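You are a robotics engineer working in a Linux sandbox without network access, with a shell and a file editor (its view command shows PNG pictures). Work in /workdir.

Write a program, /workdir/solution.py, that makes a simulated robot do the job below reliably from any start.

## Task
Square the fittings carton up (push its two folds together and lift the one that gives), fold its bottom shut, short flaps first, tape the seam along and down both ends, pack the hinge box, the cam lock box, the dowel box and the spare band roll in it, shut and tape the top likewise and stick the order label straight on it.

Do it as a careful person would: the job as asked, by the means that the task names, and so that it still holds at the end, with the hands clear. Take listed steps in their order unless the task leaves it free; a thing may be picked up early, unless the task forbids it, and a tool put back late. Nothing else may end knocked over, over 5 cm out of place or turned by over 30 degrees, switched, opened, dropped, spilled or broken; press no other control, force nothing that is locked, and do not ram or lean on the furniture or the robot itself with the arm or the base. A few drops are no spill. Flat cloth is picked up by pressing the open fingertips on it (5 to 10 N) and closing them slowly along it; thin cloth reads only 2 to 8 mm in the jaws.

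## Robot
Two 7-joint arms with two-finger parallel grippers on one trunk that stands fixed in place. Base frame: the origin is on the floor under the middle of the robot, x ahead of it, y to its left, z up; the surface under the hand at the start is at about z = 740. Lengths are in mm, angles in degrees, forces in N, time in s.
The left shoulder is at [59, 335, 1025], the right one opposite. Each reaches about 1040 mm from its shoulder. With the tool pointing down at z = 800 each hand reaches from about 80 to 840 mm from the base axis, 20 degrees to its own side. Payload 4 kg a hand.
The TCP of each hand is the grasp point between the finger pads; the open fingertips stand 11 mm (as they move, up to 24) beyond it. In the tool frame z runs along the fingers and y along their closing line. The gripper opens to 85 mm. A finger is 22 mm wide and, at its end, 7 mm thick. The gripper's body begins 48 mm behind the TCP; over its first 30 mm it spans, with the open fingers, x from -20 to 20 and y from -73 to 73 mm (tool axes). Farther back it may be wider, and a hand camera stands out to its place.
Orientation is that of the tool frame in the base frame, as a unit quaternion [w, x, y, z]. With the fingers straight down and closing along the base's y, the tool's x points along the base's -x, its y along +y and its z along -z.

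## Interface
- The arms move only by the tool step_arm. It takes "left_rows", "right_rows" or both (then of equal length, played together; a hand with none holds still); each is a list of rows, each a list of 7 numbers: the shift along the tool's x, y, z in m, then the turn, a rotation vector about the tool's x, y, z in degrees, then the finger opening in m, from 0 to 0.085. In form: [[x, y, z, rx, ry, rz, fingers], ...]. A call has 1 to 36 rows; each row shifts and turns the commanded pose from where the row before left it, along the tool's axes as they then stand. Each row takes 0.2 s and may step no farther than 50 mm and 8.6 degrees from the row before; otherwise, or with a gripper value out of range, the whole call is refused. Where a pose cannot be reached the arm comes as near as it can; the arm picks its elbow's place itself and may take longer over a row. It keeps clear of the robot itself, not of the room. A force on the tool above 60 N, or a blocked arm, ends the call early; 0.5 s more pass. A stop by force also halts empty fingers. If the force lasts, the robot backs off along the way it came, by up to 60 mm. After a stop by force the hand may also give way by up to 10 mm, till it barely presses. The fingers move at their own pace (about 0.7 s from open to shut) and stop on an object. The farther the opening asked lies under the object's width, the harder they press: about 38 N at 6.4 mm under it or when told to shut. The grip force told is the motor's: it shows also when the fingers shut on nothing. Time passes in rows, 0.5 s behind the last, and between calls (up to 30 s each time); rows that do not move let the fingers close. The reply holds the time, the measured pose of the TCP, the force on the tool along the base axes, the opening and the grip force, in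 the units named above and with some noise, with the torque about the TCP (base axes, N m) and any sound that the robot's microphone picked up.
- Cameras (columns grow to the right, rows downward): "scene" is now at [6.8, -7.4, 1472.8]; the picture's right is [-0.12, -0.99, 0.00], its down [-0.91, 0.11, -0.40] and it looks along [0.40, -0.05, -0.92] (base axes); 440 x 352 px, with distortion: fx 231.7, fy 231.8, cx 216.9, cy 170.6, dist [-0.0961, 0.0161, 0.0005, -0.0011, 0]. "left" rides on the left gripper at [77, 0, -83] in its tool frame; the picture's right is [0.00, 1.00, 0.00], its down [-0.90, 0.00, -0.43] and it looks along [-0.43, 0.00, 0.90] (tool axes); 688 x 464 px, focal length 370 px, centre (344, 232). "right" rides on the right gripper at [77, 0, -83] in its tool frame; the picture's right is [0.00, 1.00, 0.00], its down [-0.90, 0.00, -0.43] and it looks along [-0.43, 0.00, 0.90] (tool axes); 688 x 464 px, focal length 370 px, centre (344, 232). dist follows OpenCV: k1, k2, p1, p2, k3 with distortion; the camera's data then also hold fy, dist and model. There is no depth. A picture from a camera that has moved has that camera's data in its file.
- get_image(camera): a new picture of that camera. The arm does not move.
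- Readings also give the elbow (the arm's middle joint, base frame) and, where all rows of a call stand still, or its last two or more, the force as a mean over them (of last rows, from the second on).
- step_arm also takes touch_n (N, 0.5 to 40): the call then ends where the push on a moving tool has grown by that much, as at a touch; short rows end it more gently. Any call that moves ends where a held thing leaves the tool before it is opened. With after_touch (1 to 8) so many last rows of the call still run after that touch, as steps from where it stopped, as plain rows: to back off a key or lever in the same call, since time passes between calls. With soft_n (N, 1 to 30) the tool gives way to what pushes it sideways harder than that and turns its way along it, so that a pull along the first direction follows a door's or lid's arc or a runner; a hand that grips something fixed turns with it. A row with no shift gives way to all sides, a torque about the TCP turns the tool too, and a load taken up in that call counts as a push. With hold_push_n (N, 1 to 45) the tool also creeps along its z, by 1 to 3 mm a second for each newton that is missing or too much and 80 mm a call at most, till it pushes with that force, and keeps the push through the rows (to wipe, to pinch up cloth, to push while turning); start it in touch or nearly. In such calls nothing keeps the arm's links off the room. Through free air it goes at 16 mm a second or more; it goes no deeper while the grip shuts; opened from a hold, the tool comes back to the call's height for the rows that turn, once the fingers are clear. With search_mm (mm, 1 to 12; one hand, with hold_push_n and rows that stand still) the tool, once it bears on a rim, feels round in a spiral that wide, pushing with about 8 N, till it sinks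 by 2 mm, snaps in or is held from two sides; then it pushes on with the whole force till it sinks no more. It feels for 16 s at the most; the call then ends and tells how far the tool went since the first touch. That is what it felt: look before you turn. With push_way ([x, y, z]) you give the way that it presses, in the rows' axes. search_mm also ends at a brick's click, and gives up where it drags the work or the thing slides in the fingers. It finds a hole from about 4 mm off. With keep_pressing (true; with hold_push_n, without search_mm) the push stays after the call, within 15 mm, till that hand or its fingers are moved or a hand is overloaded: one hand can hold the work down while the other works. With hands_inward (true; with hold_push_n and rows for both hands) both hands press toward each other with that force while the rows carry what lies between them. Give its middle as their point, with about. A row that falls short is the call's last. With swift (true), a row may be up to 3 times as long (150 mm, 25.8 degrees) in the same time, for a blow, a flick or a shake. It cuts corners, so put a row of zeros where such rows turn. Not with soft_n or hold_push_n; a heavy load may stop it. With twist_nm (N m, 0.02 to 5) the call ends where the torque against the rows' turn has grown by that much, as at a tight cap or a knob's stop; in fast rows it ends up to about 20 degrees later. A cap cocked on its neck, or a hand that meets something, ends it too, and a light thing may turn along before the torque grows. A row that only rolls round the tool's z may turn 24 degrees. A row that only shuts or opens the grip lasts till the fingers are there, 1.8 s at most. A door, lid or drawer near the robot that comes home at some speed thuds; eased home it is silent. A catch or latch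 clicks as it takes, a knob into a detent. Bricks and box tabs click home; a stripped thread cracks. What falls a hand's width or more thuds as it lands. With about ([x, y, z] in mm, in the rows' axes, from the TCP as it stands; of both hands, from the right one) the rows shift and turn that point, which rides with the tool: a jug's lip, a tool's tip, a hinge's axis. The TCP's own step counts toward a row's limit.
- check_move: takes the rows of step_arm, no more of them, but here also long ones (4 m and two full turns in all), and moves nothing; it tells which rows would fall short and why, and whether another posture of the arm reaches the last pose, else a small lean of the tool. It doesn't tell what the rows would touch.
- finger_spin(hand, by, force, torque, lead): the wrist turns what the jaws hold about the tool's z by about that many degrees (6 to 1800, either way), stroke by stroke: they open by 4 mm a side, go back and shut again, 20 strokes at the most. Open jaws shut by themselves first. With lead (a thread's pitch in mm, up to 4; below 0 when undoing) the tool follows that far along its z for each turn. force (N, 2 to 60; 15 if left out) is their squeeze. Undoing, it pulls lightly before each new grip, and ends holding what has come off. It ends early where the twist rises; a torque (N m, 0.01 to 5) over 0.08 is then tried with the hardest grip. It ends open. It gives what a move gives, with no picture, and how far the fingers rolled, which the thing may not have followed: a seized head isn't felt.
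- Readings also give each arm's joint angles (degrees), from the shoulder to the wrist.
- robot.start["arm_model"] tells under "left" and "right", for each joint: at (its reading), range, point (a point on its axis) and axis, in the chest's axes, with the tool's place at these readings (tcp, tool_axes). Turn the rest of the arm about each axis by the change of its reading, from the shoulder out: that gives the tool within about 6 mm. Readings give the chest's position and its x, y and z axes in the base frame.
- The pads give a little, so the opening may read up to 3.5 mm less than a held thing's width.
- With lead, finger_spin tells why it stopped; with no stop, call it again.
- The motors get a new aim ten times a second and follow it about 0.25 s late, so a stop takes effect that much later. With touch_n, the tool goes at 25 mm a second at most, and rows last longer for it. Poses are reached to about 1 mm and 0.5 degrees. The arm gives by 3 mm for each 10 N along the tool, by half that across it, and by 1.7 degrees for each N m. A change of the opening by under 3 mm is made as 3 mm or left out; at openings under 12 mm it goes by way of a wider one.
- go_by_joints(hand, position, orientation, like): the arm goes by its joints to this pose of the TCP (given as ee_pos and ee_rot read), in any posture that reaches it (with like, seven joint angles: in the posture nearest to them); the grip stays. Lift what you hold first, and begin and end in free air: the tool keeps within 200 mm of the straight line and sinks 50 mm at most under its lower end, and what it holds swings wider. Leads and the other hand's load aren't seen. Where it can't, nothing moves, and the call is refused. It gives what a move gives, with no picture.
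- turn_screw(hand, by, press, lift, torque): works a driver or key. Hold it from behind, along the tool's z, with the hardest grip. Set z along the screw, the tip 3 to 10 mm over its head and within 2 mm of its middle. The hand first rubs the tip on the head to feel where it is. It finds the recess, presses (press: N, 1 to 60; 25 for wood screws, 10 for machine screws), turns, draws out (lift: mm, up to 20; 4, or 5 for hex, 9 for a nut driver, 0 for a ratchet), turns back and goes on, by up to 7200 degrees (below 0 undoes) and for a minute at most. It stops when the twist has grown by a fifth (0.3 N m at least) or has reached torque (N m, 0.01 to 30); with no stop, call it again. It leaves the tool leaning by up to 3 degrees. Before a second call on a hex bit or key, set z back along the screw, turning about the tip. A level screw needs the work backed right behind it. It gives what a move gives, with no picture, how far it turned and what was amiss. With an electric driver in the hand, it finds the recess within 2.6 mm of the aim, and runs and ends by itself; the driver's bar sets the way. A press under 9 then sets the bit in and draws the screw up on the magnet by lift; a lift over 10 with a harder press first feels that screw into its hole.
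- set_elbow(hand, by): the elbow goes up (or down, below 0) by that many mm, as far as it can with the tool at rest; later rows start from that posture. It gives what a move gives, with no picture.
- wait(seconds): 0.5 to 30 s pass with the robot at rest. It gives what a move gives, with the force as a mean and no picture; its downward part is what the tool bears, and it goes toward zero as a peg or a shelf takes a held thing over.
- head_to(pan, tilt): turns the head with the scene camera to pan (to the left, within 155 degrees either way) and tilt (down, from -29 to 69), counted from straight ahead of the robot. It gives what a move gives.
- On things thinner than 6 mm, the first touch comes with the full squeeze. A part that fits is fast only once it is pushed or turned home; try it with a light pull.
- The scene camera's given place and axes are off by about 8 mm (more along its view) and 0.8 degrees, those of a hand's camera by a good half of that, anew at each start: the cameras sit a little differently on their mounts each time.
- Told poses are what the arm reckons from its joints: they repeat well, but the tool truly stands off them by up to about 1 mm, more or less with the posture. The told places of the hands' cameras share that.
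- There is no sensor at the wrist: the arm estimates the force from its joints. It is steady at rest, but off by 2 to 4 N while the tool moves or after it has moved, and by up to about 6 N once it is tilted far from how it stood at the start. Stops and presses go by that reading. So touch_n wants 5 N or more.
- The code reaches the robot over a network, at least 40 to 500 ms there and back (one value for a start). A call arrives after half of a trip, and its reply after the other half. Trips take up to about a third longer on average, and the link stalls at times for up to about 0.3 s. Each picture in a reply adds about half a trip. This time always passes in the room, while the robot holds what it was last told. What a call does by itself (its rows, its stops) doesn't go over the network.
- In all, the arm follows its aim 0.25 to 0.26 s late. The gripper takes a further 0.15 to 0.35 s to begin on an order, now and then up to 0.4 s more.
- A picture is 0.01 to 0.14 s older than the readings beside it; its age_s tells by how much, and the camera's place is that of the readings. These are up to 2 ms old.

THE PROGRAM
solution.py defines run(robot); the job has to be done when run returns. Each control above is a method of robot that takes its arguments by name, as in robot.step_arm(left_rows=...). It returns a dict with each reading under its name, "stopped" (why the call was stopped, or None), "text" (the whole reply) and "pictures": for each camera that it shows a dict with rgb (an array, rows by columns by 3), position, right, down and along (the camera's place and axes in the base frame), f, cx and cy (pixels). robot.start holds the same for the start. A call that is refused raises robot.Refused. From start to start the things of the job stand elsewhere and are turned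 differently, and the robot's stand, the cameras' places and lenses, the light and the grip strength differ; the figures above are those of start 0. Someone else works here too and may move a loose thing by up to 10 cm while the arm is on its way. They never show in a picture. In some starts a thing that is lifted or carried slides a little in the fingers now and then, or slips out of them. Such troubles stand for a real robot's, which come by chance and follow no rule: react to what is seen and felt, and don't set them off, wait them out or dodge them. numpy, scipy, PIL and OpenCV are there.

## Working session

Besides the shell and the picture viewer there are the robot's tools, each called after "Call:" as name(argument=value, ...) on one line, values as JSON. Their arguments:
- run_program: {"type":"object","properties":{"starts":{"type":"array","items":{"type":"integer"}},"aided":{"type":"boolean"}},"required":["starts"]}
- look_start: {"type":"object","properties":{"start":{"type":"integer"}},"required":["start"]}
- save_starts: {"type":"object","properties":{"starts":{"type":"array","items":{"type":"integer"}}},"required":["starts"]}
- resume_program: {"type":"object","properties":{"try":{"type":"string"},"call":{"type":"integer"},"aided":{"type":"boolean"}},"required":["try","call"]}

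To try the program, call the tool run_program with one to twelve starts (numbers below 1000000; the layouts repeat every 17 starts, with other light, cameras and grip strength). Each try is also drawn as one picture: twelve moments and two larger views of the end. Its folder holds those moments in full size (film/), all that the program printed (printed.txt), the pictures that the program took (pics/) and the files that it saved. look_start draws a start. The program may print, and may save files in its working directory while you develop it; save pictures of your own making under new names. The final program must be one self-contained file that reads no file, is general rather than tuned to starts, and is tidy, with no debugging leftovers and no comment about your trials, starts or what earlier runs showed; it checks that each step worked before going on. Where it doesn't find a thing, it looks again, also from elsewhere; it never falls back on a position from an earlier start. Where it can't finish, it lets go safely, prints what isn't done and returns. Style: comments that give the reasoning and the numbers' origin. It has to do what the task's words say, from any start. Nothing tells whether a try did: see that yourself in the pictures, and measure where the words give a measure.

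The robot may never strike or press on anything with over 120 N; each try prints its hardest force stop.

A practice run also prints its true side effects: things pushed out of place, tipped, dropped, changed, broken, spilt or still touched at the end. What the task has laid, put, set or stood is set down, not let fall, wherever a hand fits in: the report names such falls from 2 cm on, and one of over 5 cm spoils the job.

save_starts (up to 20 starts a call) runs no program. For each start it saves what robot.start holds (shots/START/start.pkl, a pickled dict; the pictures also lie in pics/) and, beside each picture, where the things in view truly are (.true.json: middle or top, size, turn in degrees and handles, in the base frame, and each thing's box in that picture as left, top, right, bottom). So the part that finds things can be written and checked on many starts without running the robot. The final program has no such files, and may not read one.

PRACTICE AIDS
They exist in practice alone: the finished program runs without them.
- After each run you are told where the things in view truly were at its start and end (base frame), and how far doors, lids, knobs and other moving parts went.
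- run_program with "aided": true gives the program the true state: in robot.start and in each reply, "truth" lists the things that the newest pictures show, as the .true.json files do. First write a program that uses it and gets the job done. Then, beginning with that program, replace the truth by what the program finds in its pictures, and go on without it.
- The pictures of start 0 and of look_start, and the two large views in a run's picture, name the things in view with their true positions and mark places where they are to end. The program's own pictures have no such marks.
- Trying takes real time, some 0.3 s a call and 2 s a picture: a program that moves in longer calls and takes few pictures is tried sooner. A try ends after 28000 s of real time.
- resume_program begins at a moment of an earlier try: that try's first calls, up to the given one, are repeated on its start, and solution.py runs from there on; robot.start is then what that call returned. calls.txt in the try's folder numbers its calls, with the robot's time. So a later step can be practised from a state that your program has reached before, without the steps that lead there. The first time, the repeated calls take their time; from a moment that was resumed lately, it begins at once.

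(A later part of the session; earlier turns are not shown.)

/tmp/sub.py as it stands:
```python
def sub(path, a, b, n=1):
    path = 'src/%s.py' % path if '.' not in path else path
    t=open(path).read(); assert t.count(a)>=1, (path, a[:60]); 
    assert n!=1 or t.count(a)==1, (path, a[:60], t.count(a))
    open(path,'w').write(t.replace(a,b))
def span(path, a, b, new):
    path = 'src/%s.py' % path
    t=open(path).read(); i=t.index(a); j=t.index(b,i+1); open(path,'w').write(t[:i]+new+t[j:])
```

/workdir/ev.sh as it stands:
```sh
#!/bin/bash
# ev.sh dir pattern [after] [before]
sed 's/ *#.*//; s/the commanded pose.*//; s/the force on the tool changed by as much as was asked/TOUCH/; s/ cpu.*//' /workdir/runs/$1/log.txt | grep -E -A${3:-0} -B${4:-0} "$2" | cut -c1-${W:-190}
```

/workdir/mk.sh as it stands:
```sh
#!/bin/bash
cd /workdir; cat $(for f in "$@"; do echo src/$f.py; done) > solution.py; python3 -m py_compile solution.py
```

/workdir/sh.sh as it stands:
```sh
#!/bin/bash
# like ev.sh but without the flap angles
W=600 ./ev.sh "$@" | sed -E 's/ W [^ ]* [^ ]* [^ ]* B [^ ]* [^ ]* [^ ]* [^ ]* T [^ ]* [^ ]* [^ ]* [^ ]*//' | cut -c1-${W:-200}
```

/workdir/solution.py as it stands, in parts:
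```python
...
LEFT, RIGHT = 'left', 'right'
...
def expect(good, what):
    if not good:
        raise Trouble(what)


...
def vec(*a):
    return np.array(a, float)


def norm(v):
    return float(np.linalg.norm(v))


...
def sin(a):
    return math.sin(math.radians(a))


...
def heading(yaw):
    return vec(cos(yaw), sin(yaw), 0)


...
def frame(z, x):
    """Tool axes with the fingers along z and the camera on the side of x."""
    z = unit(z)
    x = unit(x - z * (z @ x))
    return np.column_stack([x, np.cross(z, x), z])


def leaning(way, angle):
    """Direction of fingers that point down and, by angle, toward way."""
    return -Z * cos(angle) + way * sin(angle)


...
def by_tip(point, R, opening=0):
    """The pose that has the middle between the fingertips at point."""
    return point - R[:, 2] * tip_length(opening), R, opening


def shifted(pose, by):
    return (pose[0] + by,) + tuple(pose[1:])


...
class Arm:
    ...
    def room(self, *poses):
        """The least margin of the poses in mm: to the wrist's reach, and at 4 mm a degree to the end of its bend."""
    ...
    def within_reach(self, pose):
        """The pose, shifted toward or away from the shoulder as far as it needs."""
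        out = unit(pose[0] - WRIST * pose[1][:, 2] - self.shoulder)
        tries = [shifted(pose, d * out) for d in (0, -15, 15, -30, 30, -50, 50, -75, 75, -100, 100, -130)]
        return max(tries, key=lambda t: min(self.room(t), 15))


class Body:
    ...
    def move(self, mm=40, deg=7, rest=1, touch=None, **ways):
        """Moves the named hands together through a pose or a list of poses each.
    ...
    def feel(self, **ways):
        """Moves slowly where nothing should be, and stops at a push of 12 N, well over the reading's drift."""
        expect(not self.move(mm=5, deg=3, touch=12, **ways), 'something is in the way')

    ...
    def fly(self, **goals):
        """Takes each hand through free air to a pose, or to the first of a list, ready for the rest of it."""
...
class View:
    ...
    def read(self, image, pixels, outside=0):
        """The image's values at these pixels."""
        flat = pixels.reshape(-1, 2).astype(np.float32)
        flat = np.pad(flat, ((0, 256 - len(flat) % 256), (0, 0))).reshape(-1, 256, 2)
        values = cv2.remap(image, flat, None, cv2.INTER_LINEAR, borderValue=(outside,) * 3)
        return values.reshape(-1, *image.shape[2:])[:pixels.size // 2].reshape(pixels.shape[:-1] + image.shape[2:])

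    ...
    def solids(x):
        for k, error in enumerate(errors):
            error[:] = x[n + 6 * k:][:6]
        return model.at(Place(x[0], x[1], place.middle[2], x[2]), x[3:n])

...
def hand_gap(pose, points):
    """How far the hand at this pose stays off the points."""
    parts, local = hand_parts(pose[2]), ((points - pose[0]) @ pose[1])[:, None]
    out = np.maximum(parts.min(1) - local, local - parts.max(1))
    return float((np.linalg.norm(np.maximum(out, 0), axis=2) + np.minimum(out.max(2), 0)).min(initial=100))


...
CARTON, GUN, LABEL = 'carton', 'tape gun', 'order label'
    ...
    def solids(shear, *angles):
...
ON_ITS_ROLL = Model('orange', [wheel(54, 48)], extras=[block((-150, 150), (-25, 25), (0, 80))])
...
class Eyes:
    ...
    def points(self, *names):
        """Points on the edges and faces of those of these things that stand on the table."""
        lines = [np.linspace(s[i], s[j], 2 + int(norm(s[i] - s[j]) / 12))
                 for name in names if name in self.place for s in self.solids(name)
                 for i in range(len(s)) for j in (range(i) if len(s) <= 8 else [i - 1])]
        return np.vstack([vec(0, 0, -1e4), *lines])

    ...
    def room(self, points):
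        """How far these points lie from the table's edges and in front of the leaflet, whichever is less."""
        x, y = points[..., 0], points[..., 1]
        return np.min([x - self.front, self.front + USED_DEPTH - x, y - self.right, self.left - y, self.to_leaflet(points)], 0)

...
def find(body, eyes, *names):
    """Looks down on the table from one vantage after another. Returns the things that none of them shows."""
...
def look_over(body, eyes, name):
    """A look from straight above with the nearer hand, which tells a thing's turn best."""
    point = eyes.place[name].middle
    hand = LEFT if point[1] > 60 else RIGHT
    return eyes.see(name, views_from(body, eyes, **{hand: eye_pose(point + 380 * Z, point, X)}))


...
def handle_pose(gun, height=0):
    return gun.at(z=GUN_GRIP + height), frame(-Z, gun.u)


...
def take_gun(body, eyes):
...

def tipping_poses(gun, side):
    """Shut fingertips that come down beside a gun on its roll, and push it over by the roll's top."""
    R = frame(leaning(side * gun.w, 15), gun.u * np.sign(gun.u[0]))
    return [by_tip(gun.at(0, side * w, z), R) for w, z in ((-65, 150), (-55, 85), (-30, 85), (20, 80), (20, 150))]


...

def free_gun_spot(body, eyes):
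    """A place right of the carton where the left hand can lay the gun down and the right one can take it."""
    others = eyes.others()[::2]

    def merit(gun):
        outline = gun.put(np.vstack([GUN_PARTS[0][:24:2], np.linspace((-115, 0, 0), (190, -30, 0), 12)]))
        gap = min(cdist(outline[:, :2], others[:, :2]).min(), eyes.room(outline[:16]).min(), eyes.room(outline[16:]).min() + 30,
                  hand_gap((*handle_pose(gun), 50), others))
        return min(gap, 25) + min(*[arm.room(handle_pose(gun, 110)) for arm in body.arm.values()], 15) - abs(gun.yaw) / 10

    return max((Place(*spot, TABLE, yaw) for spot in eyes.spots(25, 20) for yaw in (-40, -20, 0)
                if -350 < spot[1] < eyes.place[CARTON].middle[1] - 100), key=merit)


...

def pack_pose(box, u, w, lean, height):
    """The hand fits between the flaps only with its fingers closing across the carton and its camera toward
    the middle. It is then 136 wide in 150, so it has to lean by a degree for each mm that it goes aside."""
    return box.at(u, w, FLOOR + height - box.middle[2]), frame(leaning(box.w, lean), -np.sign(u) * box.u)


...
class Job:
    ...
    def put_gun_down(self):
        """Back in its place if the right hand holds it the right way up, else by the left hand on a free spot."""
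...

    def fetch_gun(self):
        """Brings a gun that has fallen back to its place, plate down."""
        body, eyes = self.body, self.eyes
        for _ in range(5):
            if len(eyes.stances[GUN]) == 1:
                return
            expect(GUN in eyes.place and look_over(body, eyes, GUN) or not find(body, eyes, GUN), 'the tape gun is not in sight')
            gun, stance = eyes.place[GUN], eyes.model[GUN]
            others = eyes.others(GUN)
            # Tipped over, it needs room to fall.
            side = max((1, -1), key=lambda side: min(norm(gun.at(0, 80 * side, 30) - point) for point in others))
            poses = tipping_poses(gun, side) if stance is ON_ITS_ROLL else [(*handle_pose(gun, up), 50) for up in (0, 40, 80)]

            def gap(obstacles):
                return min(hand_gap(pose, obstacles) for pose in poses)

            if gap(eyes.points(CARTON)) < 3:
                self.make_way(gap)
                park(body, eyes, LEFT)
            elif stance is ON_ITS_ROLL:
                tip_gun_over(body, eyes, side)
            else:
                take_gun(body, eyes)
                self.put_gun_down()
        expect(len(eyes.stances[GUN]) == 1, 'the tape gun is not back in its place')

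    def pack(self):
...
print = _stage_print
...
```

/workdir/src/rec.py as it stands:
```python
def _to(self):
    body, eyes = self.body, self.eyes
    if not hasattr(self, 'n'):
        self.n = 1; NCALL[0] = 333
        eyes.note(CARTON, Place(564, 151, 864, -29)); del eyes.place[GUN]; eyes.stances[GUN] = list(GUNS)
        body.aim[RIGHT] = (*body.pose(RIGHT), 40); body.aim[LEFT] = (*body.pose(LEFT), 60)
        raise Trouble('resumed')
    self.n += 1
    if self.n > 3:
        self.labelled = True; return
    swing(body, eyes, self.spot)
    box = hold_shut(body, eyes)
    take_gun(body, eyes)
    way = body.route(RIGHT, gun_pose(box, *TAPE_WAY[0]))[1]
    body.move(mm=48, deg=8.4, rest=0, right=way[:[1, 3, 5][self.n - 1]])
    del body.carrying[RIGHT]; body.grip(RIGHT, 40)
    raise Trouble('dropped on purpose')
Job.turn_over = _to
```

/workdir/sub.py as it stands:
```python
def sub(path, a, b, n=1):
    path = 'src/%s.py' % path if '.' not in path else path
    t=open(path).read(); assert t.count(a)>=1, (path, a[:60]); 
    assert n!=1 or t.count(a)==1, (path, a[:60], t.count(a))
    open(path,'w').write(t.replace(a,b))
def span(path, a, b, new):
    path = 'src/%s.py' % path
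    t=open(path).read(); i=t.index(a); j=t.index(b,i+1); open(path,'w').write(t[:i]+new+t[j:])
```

```bash
cd /workdir; W=150 ./sh.sh 053_start6 "." | grep -v -E "see (hinge|cam lo|dowel|spare|order)|true gun|fit slide" | head -150
```

```text
== 5 turn it over call 307
308 hold_shut:1312  l[496 189 1053] e[-1 0 1] F[1 1 0] g56/0 r[482 5 1129] e[-2 0 -1] F[0 1 -1] g85/0 | 704,234,864 y32 t90
309 by_joints:384 J l[496 189 1053] e[0 0 -0] F[-1 0 0] g56/0 | 704,234,864 y32 t90
310 by_joints:384 J r[484 5 1130] e[-0 -0 1] F[0 2 -0] g85/0 | 704,234,864 y32 t90
  see carton True l+r+s sh [10 40 78 7 17] [662 299 864] y32.0 form 5  moved [97 149] 61 err [-1 -0] 0.0
314 hold_shut:1312  l[589 253 1053] e[-6 -4 0] F[-1 1 1] g56/0 r[594 64 1054] e[-55 -34 -20] F[-1 2 0] g85/0 | 704,234,864 y32 t90
315 by_joints:384 J l[595 257 1053] e[0 0 0] F[-1 0 1] g56/0 | 704,234,864 y32 t90
316 hold_shut:1312  l[595 257 1053] e[0 0 -0] F[-1 0 1] g56/0 r[594 64 1054] e[-56 -34 -19] F[-1 2 -1] g85/0 | 704,234,864 y32 t90
!! Trying to turn it over: the right hand did not get where it was sent.
317 let_go:2062  r[594 64 1056] e[34 29 -13] F[-0 0 -1] g85/0 | 704,234,864 y32 t90
318 let_go:2062  l[589 254 1095] e[-0 -0 1] F[-0 1 -0] g56/0 | 704,234,864 y32 t90
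319 by_joints:384 J l[589 254 1094] e[0 0 0] F[-2 1 1] g56/0 | 704,234,864 y32 t90
320 let_go:2063  l[500 386 1080] e[-0 -0 0] F[0 -0 -2] g56/0 | 704,234,864 y32 t90
321 let_go:2066  r[501 -334 1081] e[1 0 1] F[0 2 0] g85/0 | 704,234,864 y32 t90
322 by_joints:384 J r[500 -334 1080] e[0 -0 0] F[0 1 0] g85/0 | 704,234,864 y32 t90
323 find:949  l[635 406 1082] e[0 -0 -1] F[2 0 0] g85/0 r[634 -302 1083] e[-0 0 0] F[-1 2 0] g85/0 | 704,234,864 y32 t90
  see carton True l+r+s sh [86 86 14 11 86 38 34 24 33 61] [663 298 864] y32.0 form 5 [-0 90 90 90 90] moved [2 -1] -0 err [0 -1] 0.0
  see tape g True l+r+s sh [2 78 10 46 8] [641 -40 740] y-177.4   moved [68 155] -3 
327 find:949  l[603 207 1085] e[-1 1 2] F[1 0 1] g85/0 r[605 -102 1083] e[1 -0 -0] F[-2 2 0] g85/0 | 704,234,864 y32 t90
== 5 turn it over call 330
331 settle:410  r[604 -102 1150] e[-1 0 0] F[-2 2 0] g85/0 | 704,234,864 y32 t90
332 by_joints:384 J r[605 -102 1151] e[0 0 1] F[-1 2 0] g85/0 | 704,234,864 y32 t90
333 settle:413  r[605 -103 1084] e[0 -1 1] F[-1 1 -1] g85/0 | 704,234,864 y32 t90
334 carry:1170  l[586 418 1047] e[1 -0 -1] F[2 -0 0] g60/0 r[738 172 1042] e[-0 -0 1] F[-0 2 -0] g60/0 | 704,234,864 y32 t90
335 by_joints:384 J r[738 172 1042] e[0 0 0] F[-1 1 -1] g60/0 | 704,234,864 y32 t90
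  see carton True l+r+s sh [73] [662 296 864] y32.1 form 5 [1 90 90 90 90] moved [-1 -1] 0 err [-1 -3] 0.1
339 carry:1172  l[597 400 882] e[-2 3 8] F[0 -0 3] g60/0 r[725 189 882] e[1 -5 14] F[-2 1 1] g60/0 | 704,234,864 y32 t90
340 carry:1172  l[597 400 882] e[-2 3 9] F[0 -0 3] g60/0 r[725 188 882] e[1 -5 14] F[-2 1 0] g60/0 | 704,234,864 y32 t90
  see carton True s sh [85] [665 295 864] y31.8 form 5 [-1 90 90 90 90] moved [2 -2] -0 err [2 -4] -0.2
342 carry:1177  l[611 379 882] e[-3 5 9] F[-0 4 1] g56/0 r[714 208 883] e[4 -8 15] F[2 -2 0] g56/1 | 706,231,864 y32 t90
343 carry:1178  l[612 378 882] e[-3 6 8] F[-1 5 1] g61/1 r[714 209 883] e[5 -9 15] F[4 -4 0] g61/1 | 705,230,864 y32 t90
344 carry:1180  l[626 231 883] e[2 10 9] F[6 7 0] g61/2 r[546 52 867] e[0 -7 -1] F[-5 -5 5] g63/2 | 564,66,864 y-20 t89
345 carry:1182  l[630 242 882] e[0 0 0] F[1 -2 -0] g60/0 r[537 37 864] e[0 0 0] F[-2 2 0] g60/0 | 560,66,864 y-22 t90 STOP stopped in row 3 (right han
346 carry:1182  l[636 247 874] e[0 0 1] F[2 -2 -2] g60/0 r[533 32 868] e[-0 -0 -0] F[-2 1 1] g60/0 | 560,66,864 y-22 t90
347 carry:1183  l[644 272 1049] e[-0 0 1] F[4 -1 -1] g60/0 r[524 8 1044] e[0 0 0] F[-2 2 0] g60/0 | 560,66,864 y-22 t90
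348 by_joints:384 J r[524 8 1043] e[0 0 -0] F[-2 2 0] g60/0 | 560,66,864 y-22 t90
349 hold_shut:1312  l[528 182 1052] e[1 -1 0] F[0 0 1] g56/0 r[516 -9 1122] e[0 -0 1] F[-0 2 -1] g85/0 | 560,66,864 y-22 t90
350 hold_shut:1312  l[515 173 1053] e[0 -1 0] F[1 1 2] g56/0 r[515 -12 1130] e[-0 -1 0] F[-0 2 1] g85/0 | 560,66,864 y-22 t90
351 by_joints:384 J r[515 -11 1130] e[-0 -0 0] F[-1 1 1] g85/0 | 560,66,864 y-22 t90
  see carton True l+r+s sh [76] [588 138 864] y-20.9 form 5 [0 90 90 90 90] moved [2 -2] 4 err [-0 1] 1.1
355 hold_shut:1313  l[514 166 992] e[0 -1 -0] F[-2 0 1] g56/0 | 560,66,864 y-22 t90
356 hold_shut:1314  l[514 165 934] e[-0 -2 11] F[-2 3 20] g59/6 | 560,66,864 y-22 t90
357 take_gun:1324  r[642 -40 1018] e[0 -0 1] F[-1 1 1] g50/0 | 560,66,864 y-22 t90
  see tape g True r sh [95] [641 -40 740] y-177.2   moved [-0 1] 0 
359 take_gun:1324  r[642 -40 846] e[1 -0 -2] F[-1 2 -0] g50/0 | 560,66,864 y-22 t90
  see tape g True r sh [98] [642 -39 740] y-177.1   moved [1 0] 0 err [-0 -1] -0.1
361 take_gun:1326  r[642 -39 775] e[0 0 -2] F[0 0 1] g50/0 | 560,66,864 y-22 t90
362 take_gun:1327  r[642 -40 776] e[1 0 -1] F[0 2 1] g22/31 | 560,66,864 y-22 t90
  -> gun_slide [0.7 0.  3. ]
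365 take_gun:1334  r[642 -40 806] e[1 -0 -1] F[-0 1 -4] g22/31 | 560,66,864 y-22 t90
366 take_gun:1335  r[618 -51 1061] e[0 1 -1] F[-0 2 -5] g22/30 | 560,66,864 y-22 t90
367 _to:2271  r[673 -8 1088] e[0 0 -2] F[-2 1 -4] g22/31 | 560,66,864 y-22 t90
368 _to:2272  r[673 -9 1087] e[-0 -0 -2] F[-0 0 1] g40/0 | 563,67,864 y-20 t90  thud
!! Trying to turn it over: dropped on purpose.
369 let_go:2062  r[666 -27 1117] e[0 0 1] F[-1 2 -1] g40/0 | 562,67,864 y-20 t90
370 let_go:2062  l[509 169 1083] e[2 2 -11] F[-0 2 1] g59/0 | 561,68,864 y-21 t90
371 let_go:2063  l[502 387 1068] e[2 1 -12] F[1 1 1] g59/0 | 561,68,864 y-21 t90
372 let_go:2066  r[501 -334 1081] e[1 0 1] F[-0 1 -0] g40/0 | 561,68,864 y-21 t90
373 by_joints:384 J r[500 -335 1079] e[0 -1 -1] F[-1 0 0] g40/0 | 561,68,864 y-21 t90
374 find:949  l[634 406 1082] e[-0 -0 -1] F[-1 1 2] g85/0 r[634 -301 1083] e[0 1 0] F[-0 2 1] g85/0 | 561,68,864 y-21 t90
  see carton True l+r+s sh [85 15 9 15 8 13 52 17 15 41] [586 139 864] y-20.2 form 5 [0 90 90 90 90] moved [-2 1] 1 err [-2 0] 0.8
  see tape g True l+r+s sh [18 11 11 13 8 16 7 22 51 12 18 18] [780 20 740] y-105.8    
378 find:949  l[604 206 1083] e[0 0 -0] F[2 1 2] g85/0 r[604 -102 1083] e[0 -0 0] F[-1 1 -0] g85/0 | 561,68,864 y-21 t90
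382 find:949  l[774 317 1083] e[-1 1 -0] F[2 1 1] g85/0 r[773 -211 1083] e[-1 1 0] F[-1 2 0] g85/0 | 561,68,864 y-21 t90
386 find:949  l[494 315 1083] e[0 -1 -0] F[2 -0 2] g85/0 r[495 -214 1083] e[0 -2 -0] F[-1 0 0] g85/0 | 561,68,864 y-21 t90
390 look_over:959  r[746 20 1013] e[-1 1 1] F[-2 0 0] g85/0 | 561,68,864 y-21 t90
  see tape g True r sh [85 12 3 10 15 14 14 8 10 7 9 86 34 5 9] [779 18 740] y-104.6   moved [-1 -2] 1 err [-2 -80] 0.4
392 carry:1170  l[634 276 1049] e[0 0 0] F[2 -1 0] g60/0 r[535 2 1043] e[-0 -0 -0] F[-1 2 1] g60/0 | 561,68,864 y-21 t90
393 by_joints:384 J r[535 3 1044] e[-0 0 0] F[-1 2 0] g60/0 | 561,68,864 y-21 t90
  see carton True l+r+s sh [88] [589 139 864] y-20.3 form 5 [-0 90 90 90 90] moved [2 -1] -0 err [1 -0] 0.7
397 carry:1172  l[631 250 878] e[1 -1 -0] F[3 -1 0] g60/0 r[546 26 874] e[0 1 1] F[-1 1 0] g60/0 | 561,68,864 y-21 t90
398 carry:1172  l[630 249 873] e[1 -0 -0] F[1 0 0] g60/0 r[548 27 870] e[1 1 1] F[-1 1 0] g60/0 | 561,68,864 y-21 t90
  see carton True s sh [89] [590 136 864] y-21.5 form 5 [0 90 90 90 90] moved [2 -2] -1 err [2 -3] -0.5
400 carry:1177  l[624 232 873] e[4 8 -0] F[7 10 0] g57/1 r[556 46 869] e[0 -5 1] F[-4 -10 3] g57/2 | 563,69,864 y-20 t90
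401 carry:1178  l[624 231 874] e[5 9 -0] F[7 10 -0] g61/1 r[557 46 868] e[0 -7 -0] F[-6 -11 2] g62/3 | 563,68,864 y-20 t90
402 carry:1180  l[579 257 874] e[5 9 -0] F[8 12 0] g61/1 r[512 73 868] e[0 -6 -1] F[-6 -12 2] g62/3 | 519,93,864 y-20 t90
403 carry:1182  l[583 269 873] e[0 0 0] F[3 -2 -0] g51/0 r[504 58 870] e[0 0 0] F[-2 2 0] g60/0 | 517,92,864 y-20 t90 STOP stopped in row 4 (right han
404 carry:1182  l[584 275 874] e[-0 -0 0] F[3 -1 -1] g60/0 r[502 52 869] e[-0 0 0] F[-1 1 0] g60/0 | 517,92,864 y-20 t90
405 carry:1183  l[590 300 1049] e[-0 -0 1] F[2 -1 -2] g60/0 r[491 27 1045] e[-1 -0 1] F[-1 1 1] g60/0 | 517,92,864 y-20 t90
406 fetch_gun:2012  l[500 385 1080] e[0 -1 0] F[-0 0 0] g60/0 | 517,92,864 y-20 t90
407 by_joints:384 J r[491 28 1044] e[-0 1 0] F[-1 1 -1] g60/0 | 517,92,864 y-20 t90
408 look_over:959  r[745 18 1012] e[-1 0 0] F[-2 1 0] g85/0 | 517,92,864 y-20 t90
  see tape g True r sh [81 12 9 9 11 13 15 9 10 7 5 82 29 11 7] [779 18 740] y-104.3   moved [0 0] 0 err [-2 -80] 0.7
410 tip_gun_over:1369  r[746 18 1012] e[1 0 0] F[-1 1 1] g85/0 | 517,92,864 y-20 t90
  see tape g True r sh [82 13 9 9 15 14 12 8 10 6 8 84 34 4 9] [779 18 740] y-104.4   moved [-0 0] -0 err [-2 -80] 0.6
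412 tip_gun_over:1371  r[672 9 993] e[0 -1 -0] F[0 1 2] g0/25 | 517,92,864 y-20 t90
413 settle:410  r[620 -27 1108] e[-0 -1 -1] F[-0 1 1] g0/25 | 517,92,864 y-20 t90
414 by_joints:384 J r[620 -26 1109] e[-0 0 -0] F[-1 2 1] g0/25 | 517,92,864 y-20 t90
415 settle:413  r[672 10 993] e[-0 0 -0] F[-1 1 1] g0/25 | 517,92,864 y-20 t90
416 tip_gun_over:1372  r[710 35 912] e[-0 -0 0] F[-0 1 0] g0/25 | 517,92,864 y-20 t90
417 tip_gun_over:1373  r[761 21 845] e[-31 7 3] F[-1 1 1] g0/25 | 517,92,864 y-20 t90
!! Trying to turn it over: the right hand did not get where it was sent.
418 let_go:2062  l[488 385 1113] e[-0 -0 -0] F[0 -0 3] g60/0 | 517,92,864 y-20 t90
419 let_go:2057  r[762 21 845] e[1 -0 0] F[-2 1 1] g12/0 | 517,92,864 y-20 t90
420 let_go:2062  r[677 -24 1048] e[0 -0 -0] F[-0 2 0] g12/0 | 517,92,864 y-20 t90
421 let_go:2063  l[499 386 1079] e[-1 0 -1] F[-0 -1 2] g60/0 | 517,92,864 y-20 t90
422 let_go:2066  r[518 -305 1078] e[0 -2 1] F[-1 0 0] g12/0 | 517,92,864 y-20 t90
423 let_go:2066  r[501 -336 1081] e[1 -2 1] F[-1 0 0] g12/0 | 517,92,864 y-20 t90
424 by_joints:384 J r[500 -334 1081] e[-0 0 1] F[-1 3 -0] g12/0 | 517,92,864 y-20 t90
425 find:949  l[634 407 1084] e[0 1 0] F[-1 2 -0] g85/0 r[635 -302 1083] e[0 -0 -1] F[-2 3 1] g85/0 | 517,92,864 y-20 t90
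  see carton True l+r+s sh [83 16 24 78 28 15 40 18 14 46] [542 163 864] y-20.1 form 5 [-0 90 90 90 90] moved [-1 -1] 0 err [-1 -1] -0.1
  see tape g False l+r+s sh [3 16 20 18 11 4 10 11 18 18 6 18 17 9 3 [779 18 740] y-104.4   moved [0 0] 0 
429 find:949  l[605 206 1084] e[1 -0 1] F[1 1 2] g85/0 r[605 -102 1082] e[0 -0 -1] F[-1 2 -0] g85/0 | 517,92,864 y-20 t90
  see tape g False l+r+s sh [9 17 16 26 9 5 20 13 19 19 7 21 6 14 31 [779 18 740] y-104.4   moved [0 0] 0 
433 find:949  l[774 316 1084] e[-0 0 0] F[1 1 1] g85/0 r[774 -212 1084] e[-0 0 1] F[-1 1 0] g85/0 | 517,92,864 y-20 t90
  see tape g False l+r+s sh [14 16 15 9 9 9 13 15 14 16 12 48 28 21  [779 18 740] y-104.4   moved [0 0] 0 err [-25 -73] -7.4
437 find:949  l[494 315 1083] e[-1 -1 -0] F[1 0 0] g85/0 r[494 -213 1083] e[-1 -1 -0] F[-2 1 0] g85/0 | 517,92,864 y-20 t90
  see tape g True l+r+s sh [17 14 16 16 2 7 18 15 7 12 7 53 20 5 2] [856 155 740] y-169.9   moved [77 138] -66 
441 look_over:959  l[822 155 1012] e[0 -1 0] F[1 -0 2] g85/0 | 517,92,864 y-20 t90
  see tape g True l sh [6 23 24 12 27 9 13 17 11 24 1 46 54 39  [802 -87 740] y-96.3   moved [-53 -243] 74 err [-2 -178] 0.7
443 tip_gun_over:1369  r[769 -88 1010] e[1 -1 -1] F[-1 1 1] g85/0 | 517,92,864 y-20 t90
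  see tape g True r sh [22 21 6 4 12 0 12 10 13 15 0 39 9 11 52 [824 -48 740] y-185.7   moved [22 40] -89 err [20 -139] -88.7
445 tip_gun_over:1369  r[791 -47 1012] e[0 0 -0] F[-0 0 0] g85/0 | 517,92,864 y-20 t90
  see tape g False r sh [29 13 7 8 12 4 13 13 10 11 9 29 6 5 8] [824 -48 740] y-185.7   moved [0 0] 0 err [20 -139] -88.7
!! Trying to turn it over: the tape gun is not as expected.
447 let_go:2062  l[795 158 1085] e[1 -0 0] F[0 -0 0] g85/0 | 517,92,864 y-20 t90
448 let_go:2062  r[752 -60 1078] e[0 -1 1] F[-1 1 -0] g85/0 | 517,92,864 y-20 t90
449 let_go:2063  l[499 385 1081] e[-1 -1 1] F[0 -2 2] g85/0 | 517,92,864 y-20 t90
450 let_go:2066  r[499 -335 1079] e[-1 -1 -1] F[-0 2 -0] g85/0 | 517,92,864 y-20 t90
451 find:949  l[635 406 1082] e[1 0 -1] F[1 -0 1] g85/0 r[635 -302 1084] e[1 0 1] F[-1 1 1] g85/0 | 517,92,864 y-20 t90
  see carton True l+r+s sh [80 27 23 24 21 20 36 17 14 41] [542 163 864] y-20.1 form 5 [-0 90 90 90 90] moved [0 -0] 0 err [-1 -1] -0.1
  see tape g False l+r+s sh [8 21 16 11 7 4 12 9 17 14 9 18 14 10 20 [824 -48 740] y-185.7   moved [0 0] 0 
455 find:949  l[604 206 1084] e[-0 0 1] F[-1 1 1] g85/0 r[605 -102 1083] e[1 0 0] F[-1 1 1] g85/0 | 517,92,864 y-20 t90
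  see tape g False l+r+s sh [7 18 14 14 27 7 11 19 22 21 8 23 7 15 1 [824 -48 740] y-185.7   moved [0 0] 0 
459 find:949  l[774 316 1082] e[0 -0 -1] F[0 -0 0] g85/0 r[775 -212 1083] e[1 0 -0] F[-2 2 -0] g85/0 | 517,92,864 y-20 t90
  see tape g False l+r+s sh [10 15 16 7 8 1 13 9 12 13 11 47 24 13 1 [824 -48 740] y-185.7   moved [0 0] 0 err [20 -139] -88.7
463 find:949  l[494 315 1083] e[-0 -1 -0] F[0 -2 2] g85/0 r[494 -212 1082] e[-1 0 -1] F[0 0 0] g85/0 | 517,92,864 y-20 t90
464 by_joints:384 J l[494 316 1084] e[-0 0 0] F[1 -1 1] g85/0 | 517,92,864 y-20 t90
  see tape g False l+r+s sh [23 14 13 10 11 2 19 15 19 6 10 47 17 4  [824 -48 740] y-185.7   moved [0 0] 0 
468 look_over:959  r[791 -48 1013] e[1 -0 1] F[-1 3 -0] g85/0 | 517,92,864 y-20 t90
  see tape g False r sh [33 15 6 9 11 4 14 15 11 15 8 36 10 8 27 [824 -48 740] y-185.7   moved [0 0] 0 err [20 -139] -88.7
470 look_over:959  r[791 -48 1012] e[1 -0 -0] F[-0 2 -1] g85/0 | 517,92,864 y-20 t90
  see tape g False r sh [32 13 7 9 9 8 12 15 9 15 7 27 6 14 6] [824 -48 740] y-185.7   moved [0 0] 0 err [20 -139] -88.7
472 find:949  l[634 406 1083] e[0 -0 -1] F[-2 -0 2] g85/0 r[634 -302 1084] e[0 -0 1] F[-1 2 -0] g85/0 | 517,92,864 y-20 t90
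  see tape g False l+r+s sh [9 22 20 19 7 3 9 12 17 17 3 15 14 9 26] [824 -48 740] y-185.7   moved [0 0] 0 
476 find:949  l[603 206 1083] e[-1 -0 -0] F[2 2 1] g85/0 r[604 -102 1082] e[-1 0 -1] F[-0 1 0] g85/0 | 517,92,864 y-20 t90
  see tape g False l+r+s sh [7 17 12 15 23 7 9 21 19 16 8 27 7 33 10 [824 -48 740] y-185.7   moved [0 0] 0 
480 find:949  l[775 316 1084] e[1 -0 0] F[0 -2 3] g85/0 r[775 -211 1083] e[0 1 -0] F[-0 1 -0] g85/0 | 517,92,864 y-20 t90
  see tape g False l+r+s sh [11 17 14 8 11 1 14 9 12 17 10 47 26 12  [824 -48 740] y-185.7   moved [0 0] 0 err [20 -139] -88.7
484 find:949  l[494 317 1084] e[-0 1 1] F[-1 1 3] g85/0 r[494 -214 1084] e[-0 -2 1] F[-1 2 -1] g85/0 | 517,92,864 y-20 t90
485 by_joints:384 J r[494 -211 1083] e[0 1 -0] F[-2 1 0] g85/0 | 517,92,864 y-20 t90
  see tape g True l+r+s sh [23 5 13 11 11 4 15 19 4 11 10 47 28 61  [813 13 740] y-275.6   moved [-11 61] -90 
489 tip_gun_over:1369  r[768 5 1007] e[-0 -1 1] F[-1 2 -0] g85/0 | 517,92,864 y-20 t90
  see tape g True r sh [84 13 9 16 14 10 10 11 7 8 0 84 31 6 11 [813 12 740] y-276.4   moved [-1 -1] -1 err [8 -79] 0.6
491 tip_gun_over:1371  r[709 -3 996] e[0 -0 1] F[-0 1 -0] g0/25 | 517,92,864 y-20 t90
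492 tip_gun_over:1371  r[703 -3 994] e[0 1 0] F[-1 1 -0] g0/25 | 517,92,864 y-20 t90
493 settle:410  r[649 -35 1108] e[0 1 -1] F[-0 1 -0] g0/25 | 517,92,864 y-20 t90
494 by_joints:384 J r[649 -36 1109] e[-0 0 -1] F[0 1 -1] g0/25 | 517,92,864 y-20 t90
495 settle:413  r[703 -4 994] e[0 0 1] F[-1 2 1] g0/25 | 517,92,864 y-20 t90
496 tip_gun_over:1372  r[741 20 911] e[-1 -0 -1] F[-0 0 0] g0/25 | 517,92,864 y-20 t90
```

View /workdir/runs/053_start6/film.png

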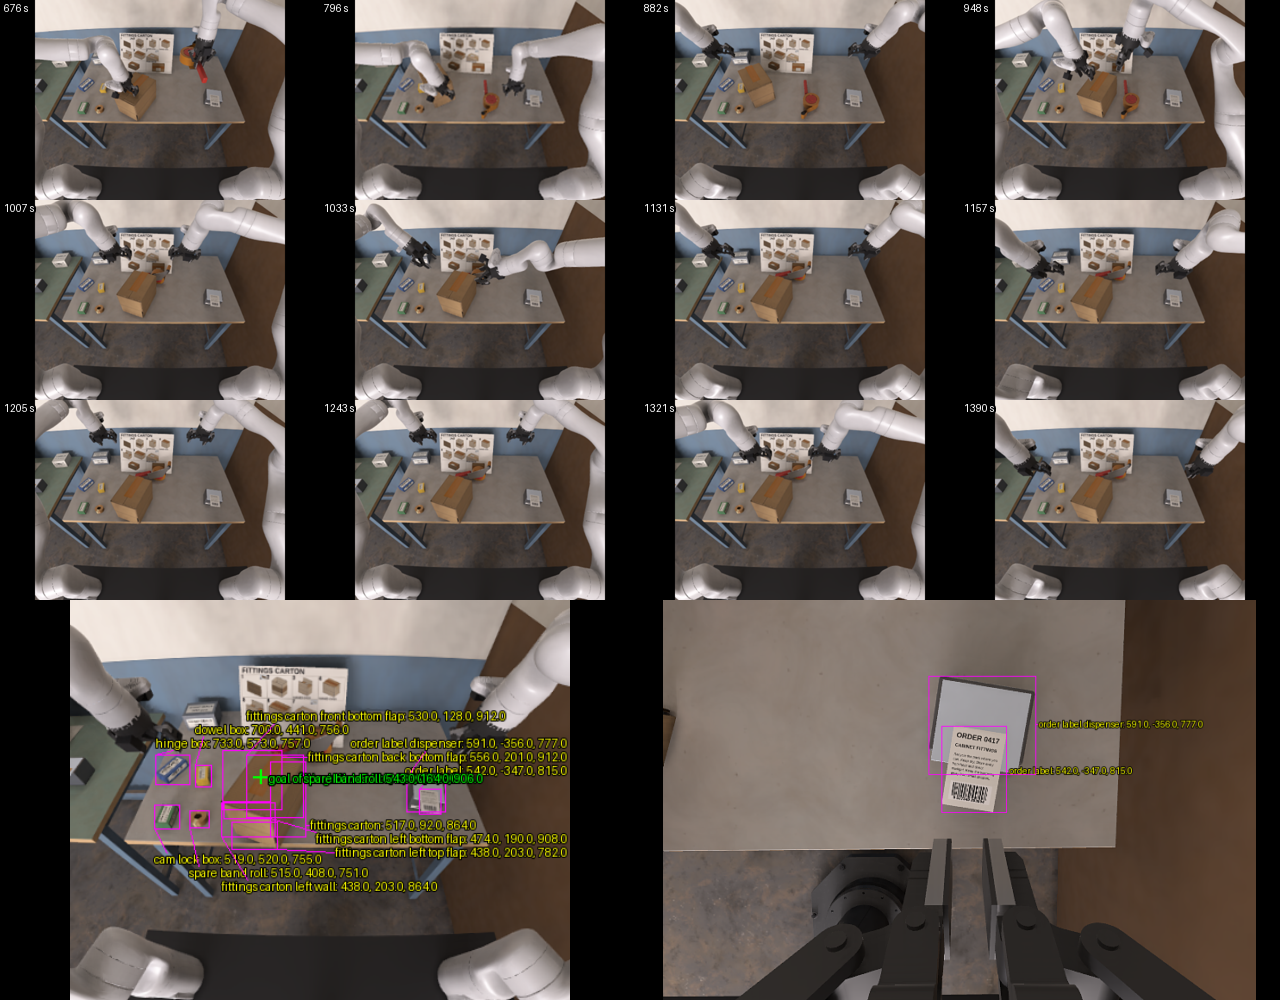

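```bash
cd /workdir; cat > /tmp/ed3.py <<'EOF'
import sys; sys.path.insert(0,'/workdir')
from sub import *
span('skills','def tipping_poses','def free_gun_spot','''def drag_gun(body, eyes, by):
    """Shut fingertips press on the gun's roll and drag it. If it stands on the roll, that tips it over."""
    arm, roll, obstacles = body.arm[RIGHT], eyes.solids(GUN)[0], eyes.others(GUN)
    top = vec(*roll.mean(0)[:2], roll[:, 2].max())

    def poses(way, lean):
        R = frame(leaning(heading(way), lean), heading(way))
        return [by_tip(top + shift + 8 * sin(lean) * Z, R) for shift in (140 * Z, 15 * Z, -6 * Z, by - 6 * Z, by + 140 * Z)]

    def merit(option):
        gap = min(hand_gap(pose, obstacles) for pose in poses(*option))
        return min(arm.room(*poses(*option)), 20) + 3 * min(gap, 10) - option[1] / 10 - abs(option[0] - 20) / 20

    high, near, down, end, away = poses(*max(((way, lean) for way in range(-30, 91, 20) for lean in (15, 30, 40, 50)), key=merit))
    body.fly(right=[arm.within_reach(shifted(high, 100 * Z)), down, end])
    body.feel(right=[high, near])
    body.move(right=[down, end], mm=6)
    body.move(right=[away, arm.within_reach(shifted(away, 100 * Z))])


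''')
span('job','    def fetch_gun','    def pack','''    def fetch_gun(self):
        """Brings a gun that has fallen back to its place, plate down. Where it can't be gripped, it is dragged first."""
        body, eyes = self.body, self.eyes
        for _ in range(6):
            if len(eyes.stances[GUN]) == 1:
                return
            expect(GUN in eyes.place and look_over(body, eyes, GUN) or not find(body, eyes, GUN), 'the tape gun is not in sight')
            gun, standing, others = eyes.place[GUN], eyes.model[GUN] is ON_ITS_ROLL, eyes.others(GUN)

            def ease(by):
                poses = [shifted((*handle_pose(gun, up), 50), by) for up in (0, 35, 70)]
                return min(body.arm[RIGHT].room(*poses) + 8, 4 * min(hand_gap(pose, others) - 2 for pose in poses), 30)

            def merit(by):
                moved = eyes.points(GUN)[1::8] + by
                return ease(by) + min(cdist(moved, others).min(), eyes.room(moved.mean(0)) - 50, 30) - norm(by) / 20

            if standing or ease(0) < 0:
                shifts = [70 * gun.w, -70 * gun.w] if standing else [d * heading(a) for d in (60, 120) for a in range(0, 360, 30)]
                drag_gun(body, eyes, max(shifts, key=merit))
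            else:
                take_gun(body, eyes)
                self.put_gun_down()
        expect(len(eyes.stances[GUN]) == 1, 'the tape gun is not back in its place')

''')
EOF
python3 /tmp/ed3.py && ./mk.sh core eyes skills job dbg && python3 - <<'EOF'
import re
t=open('/workdir/solution.py').read()
print(len(t.splitlines()))
EOF
python3 -m pyflakes solution.py 2>/dev/null | head
```

```text
2255
```

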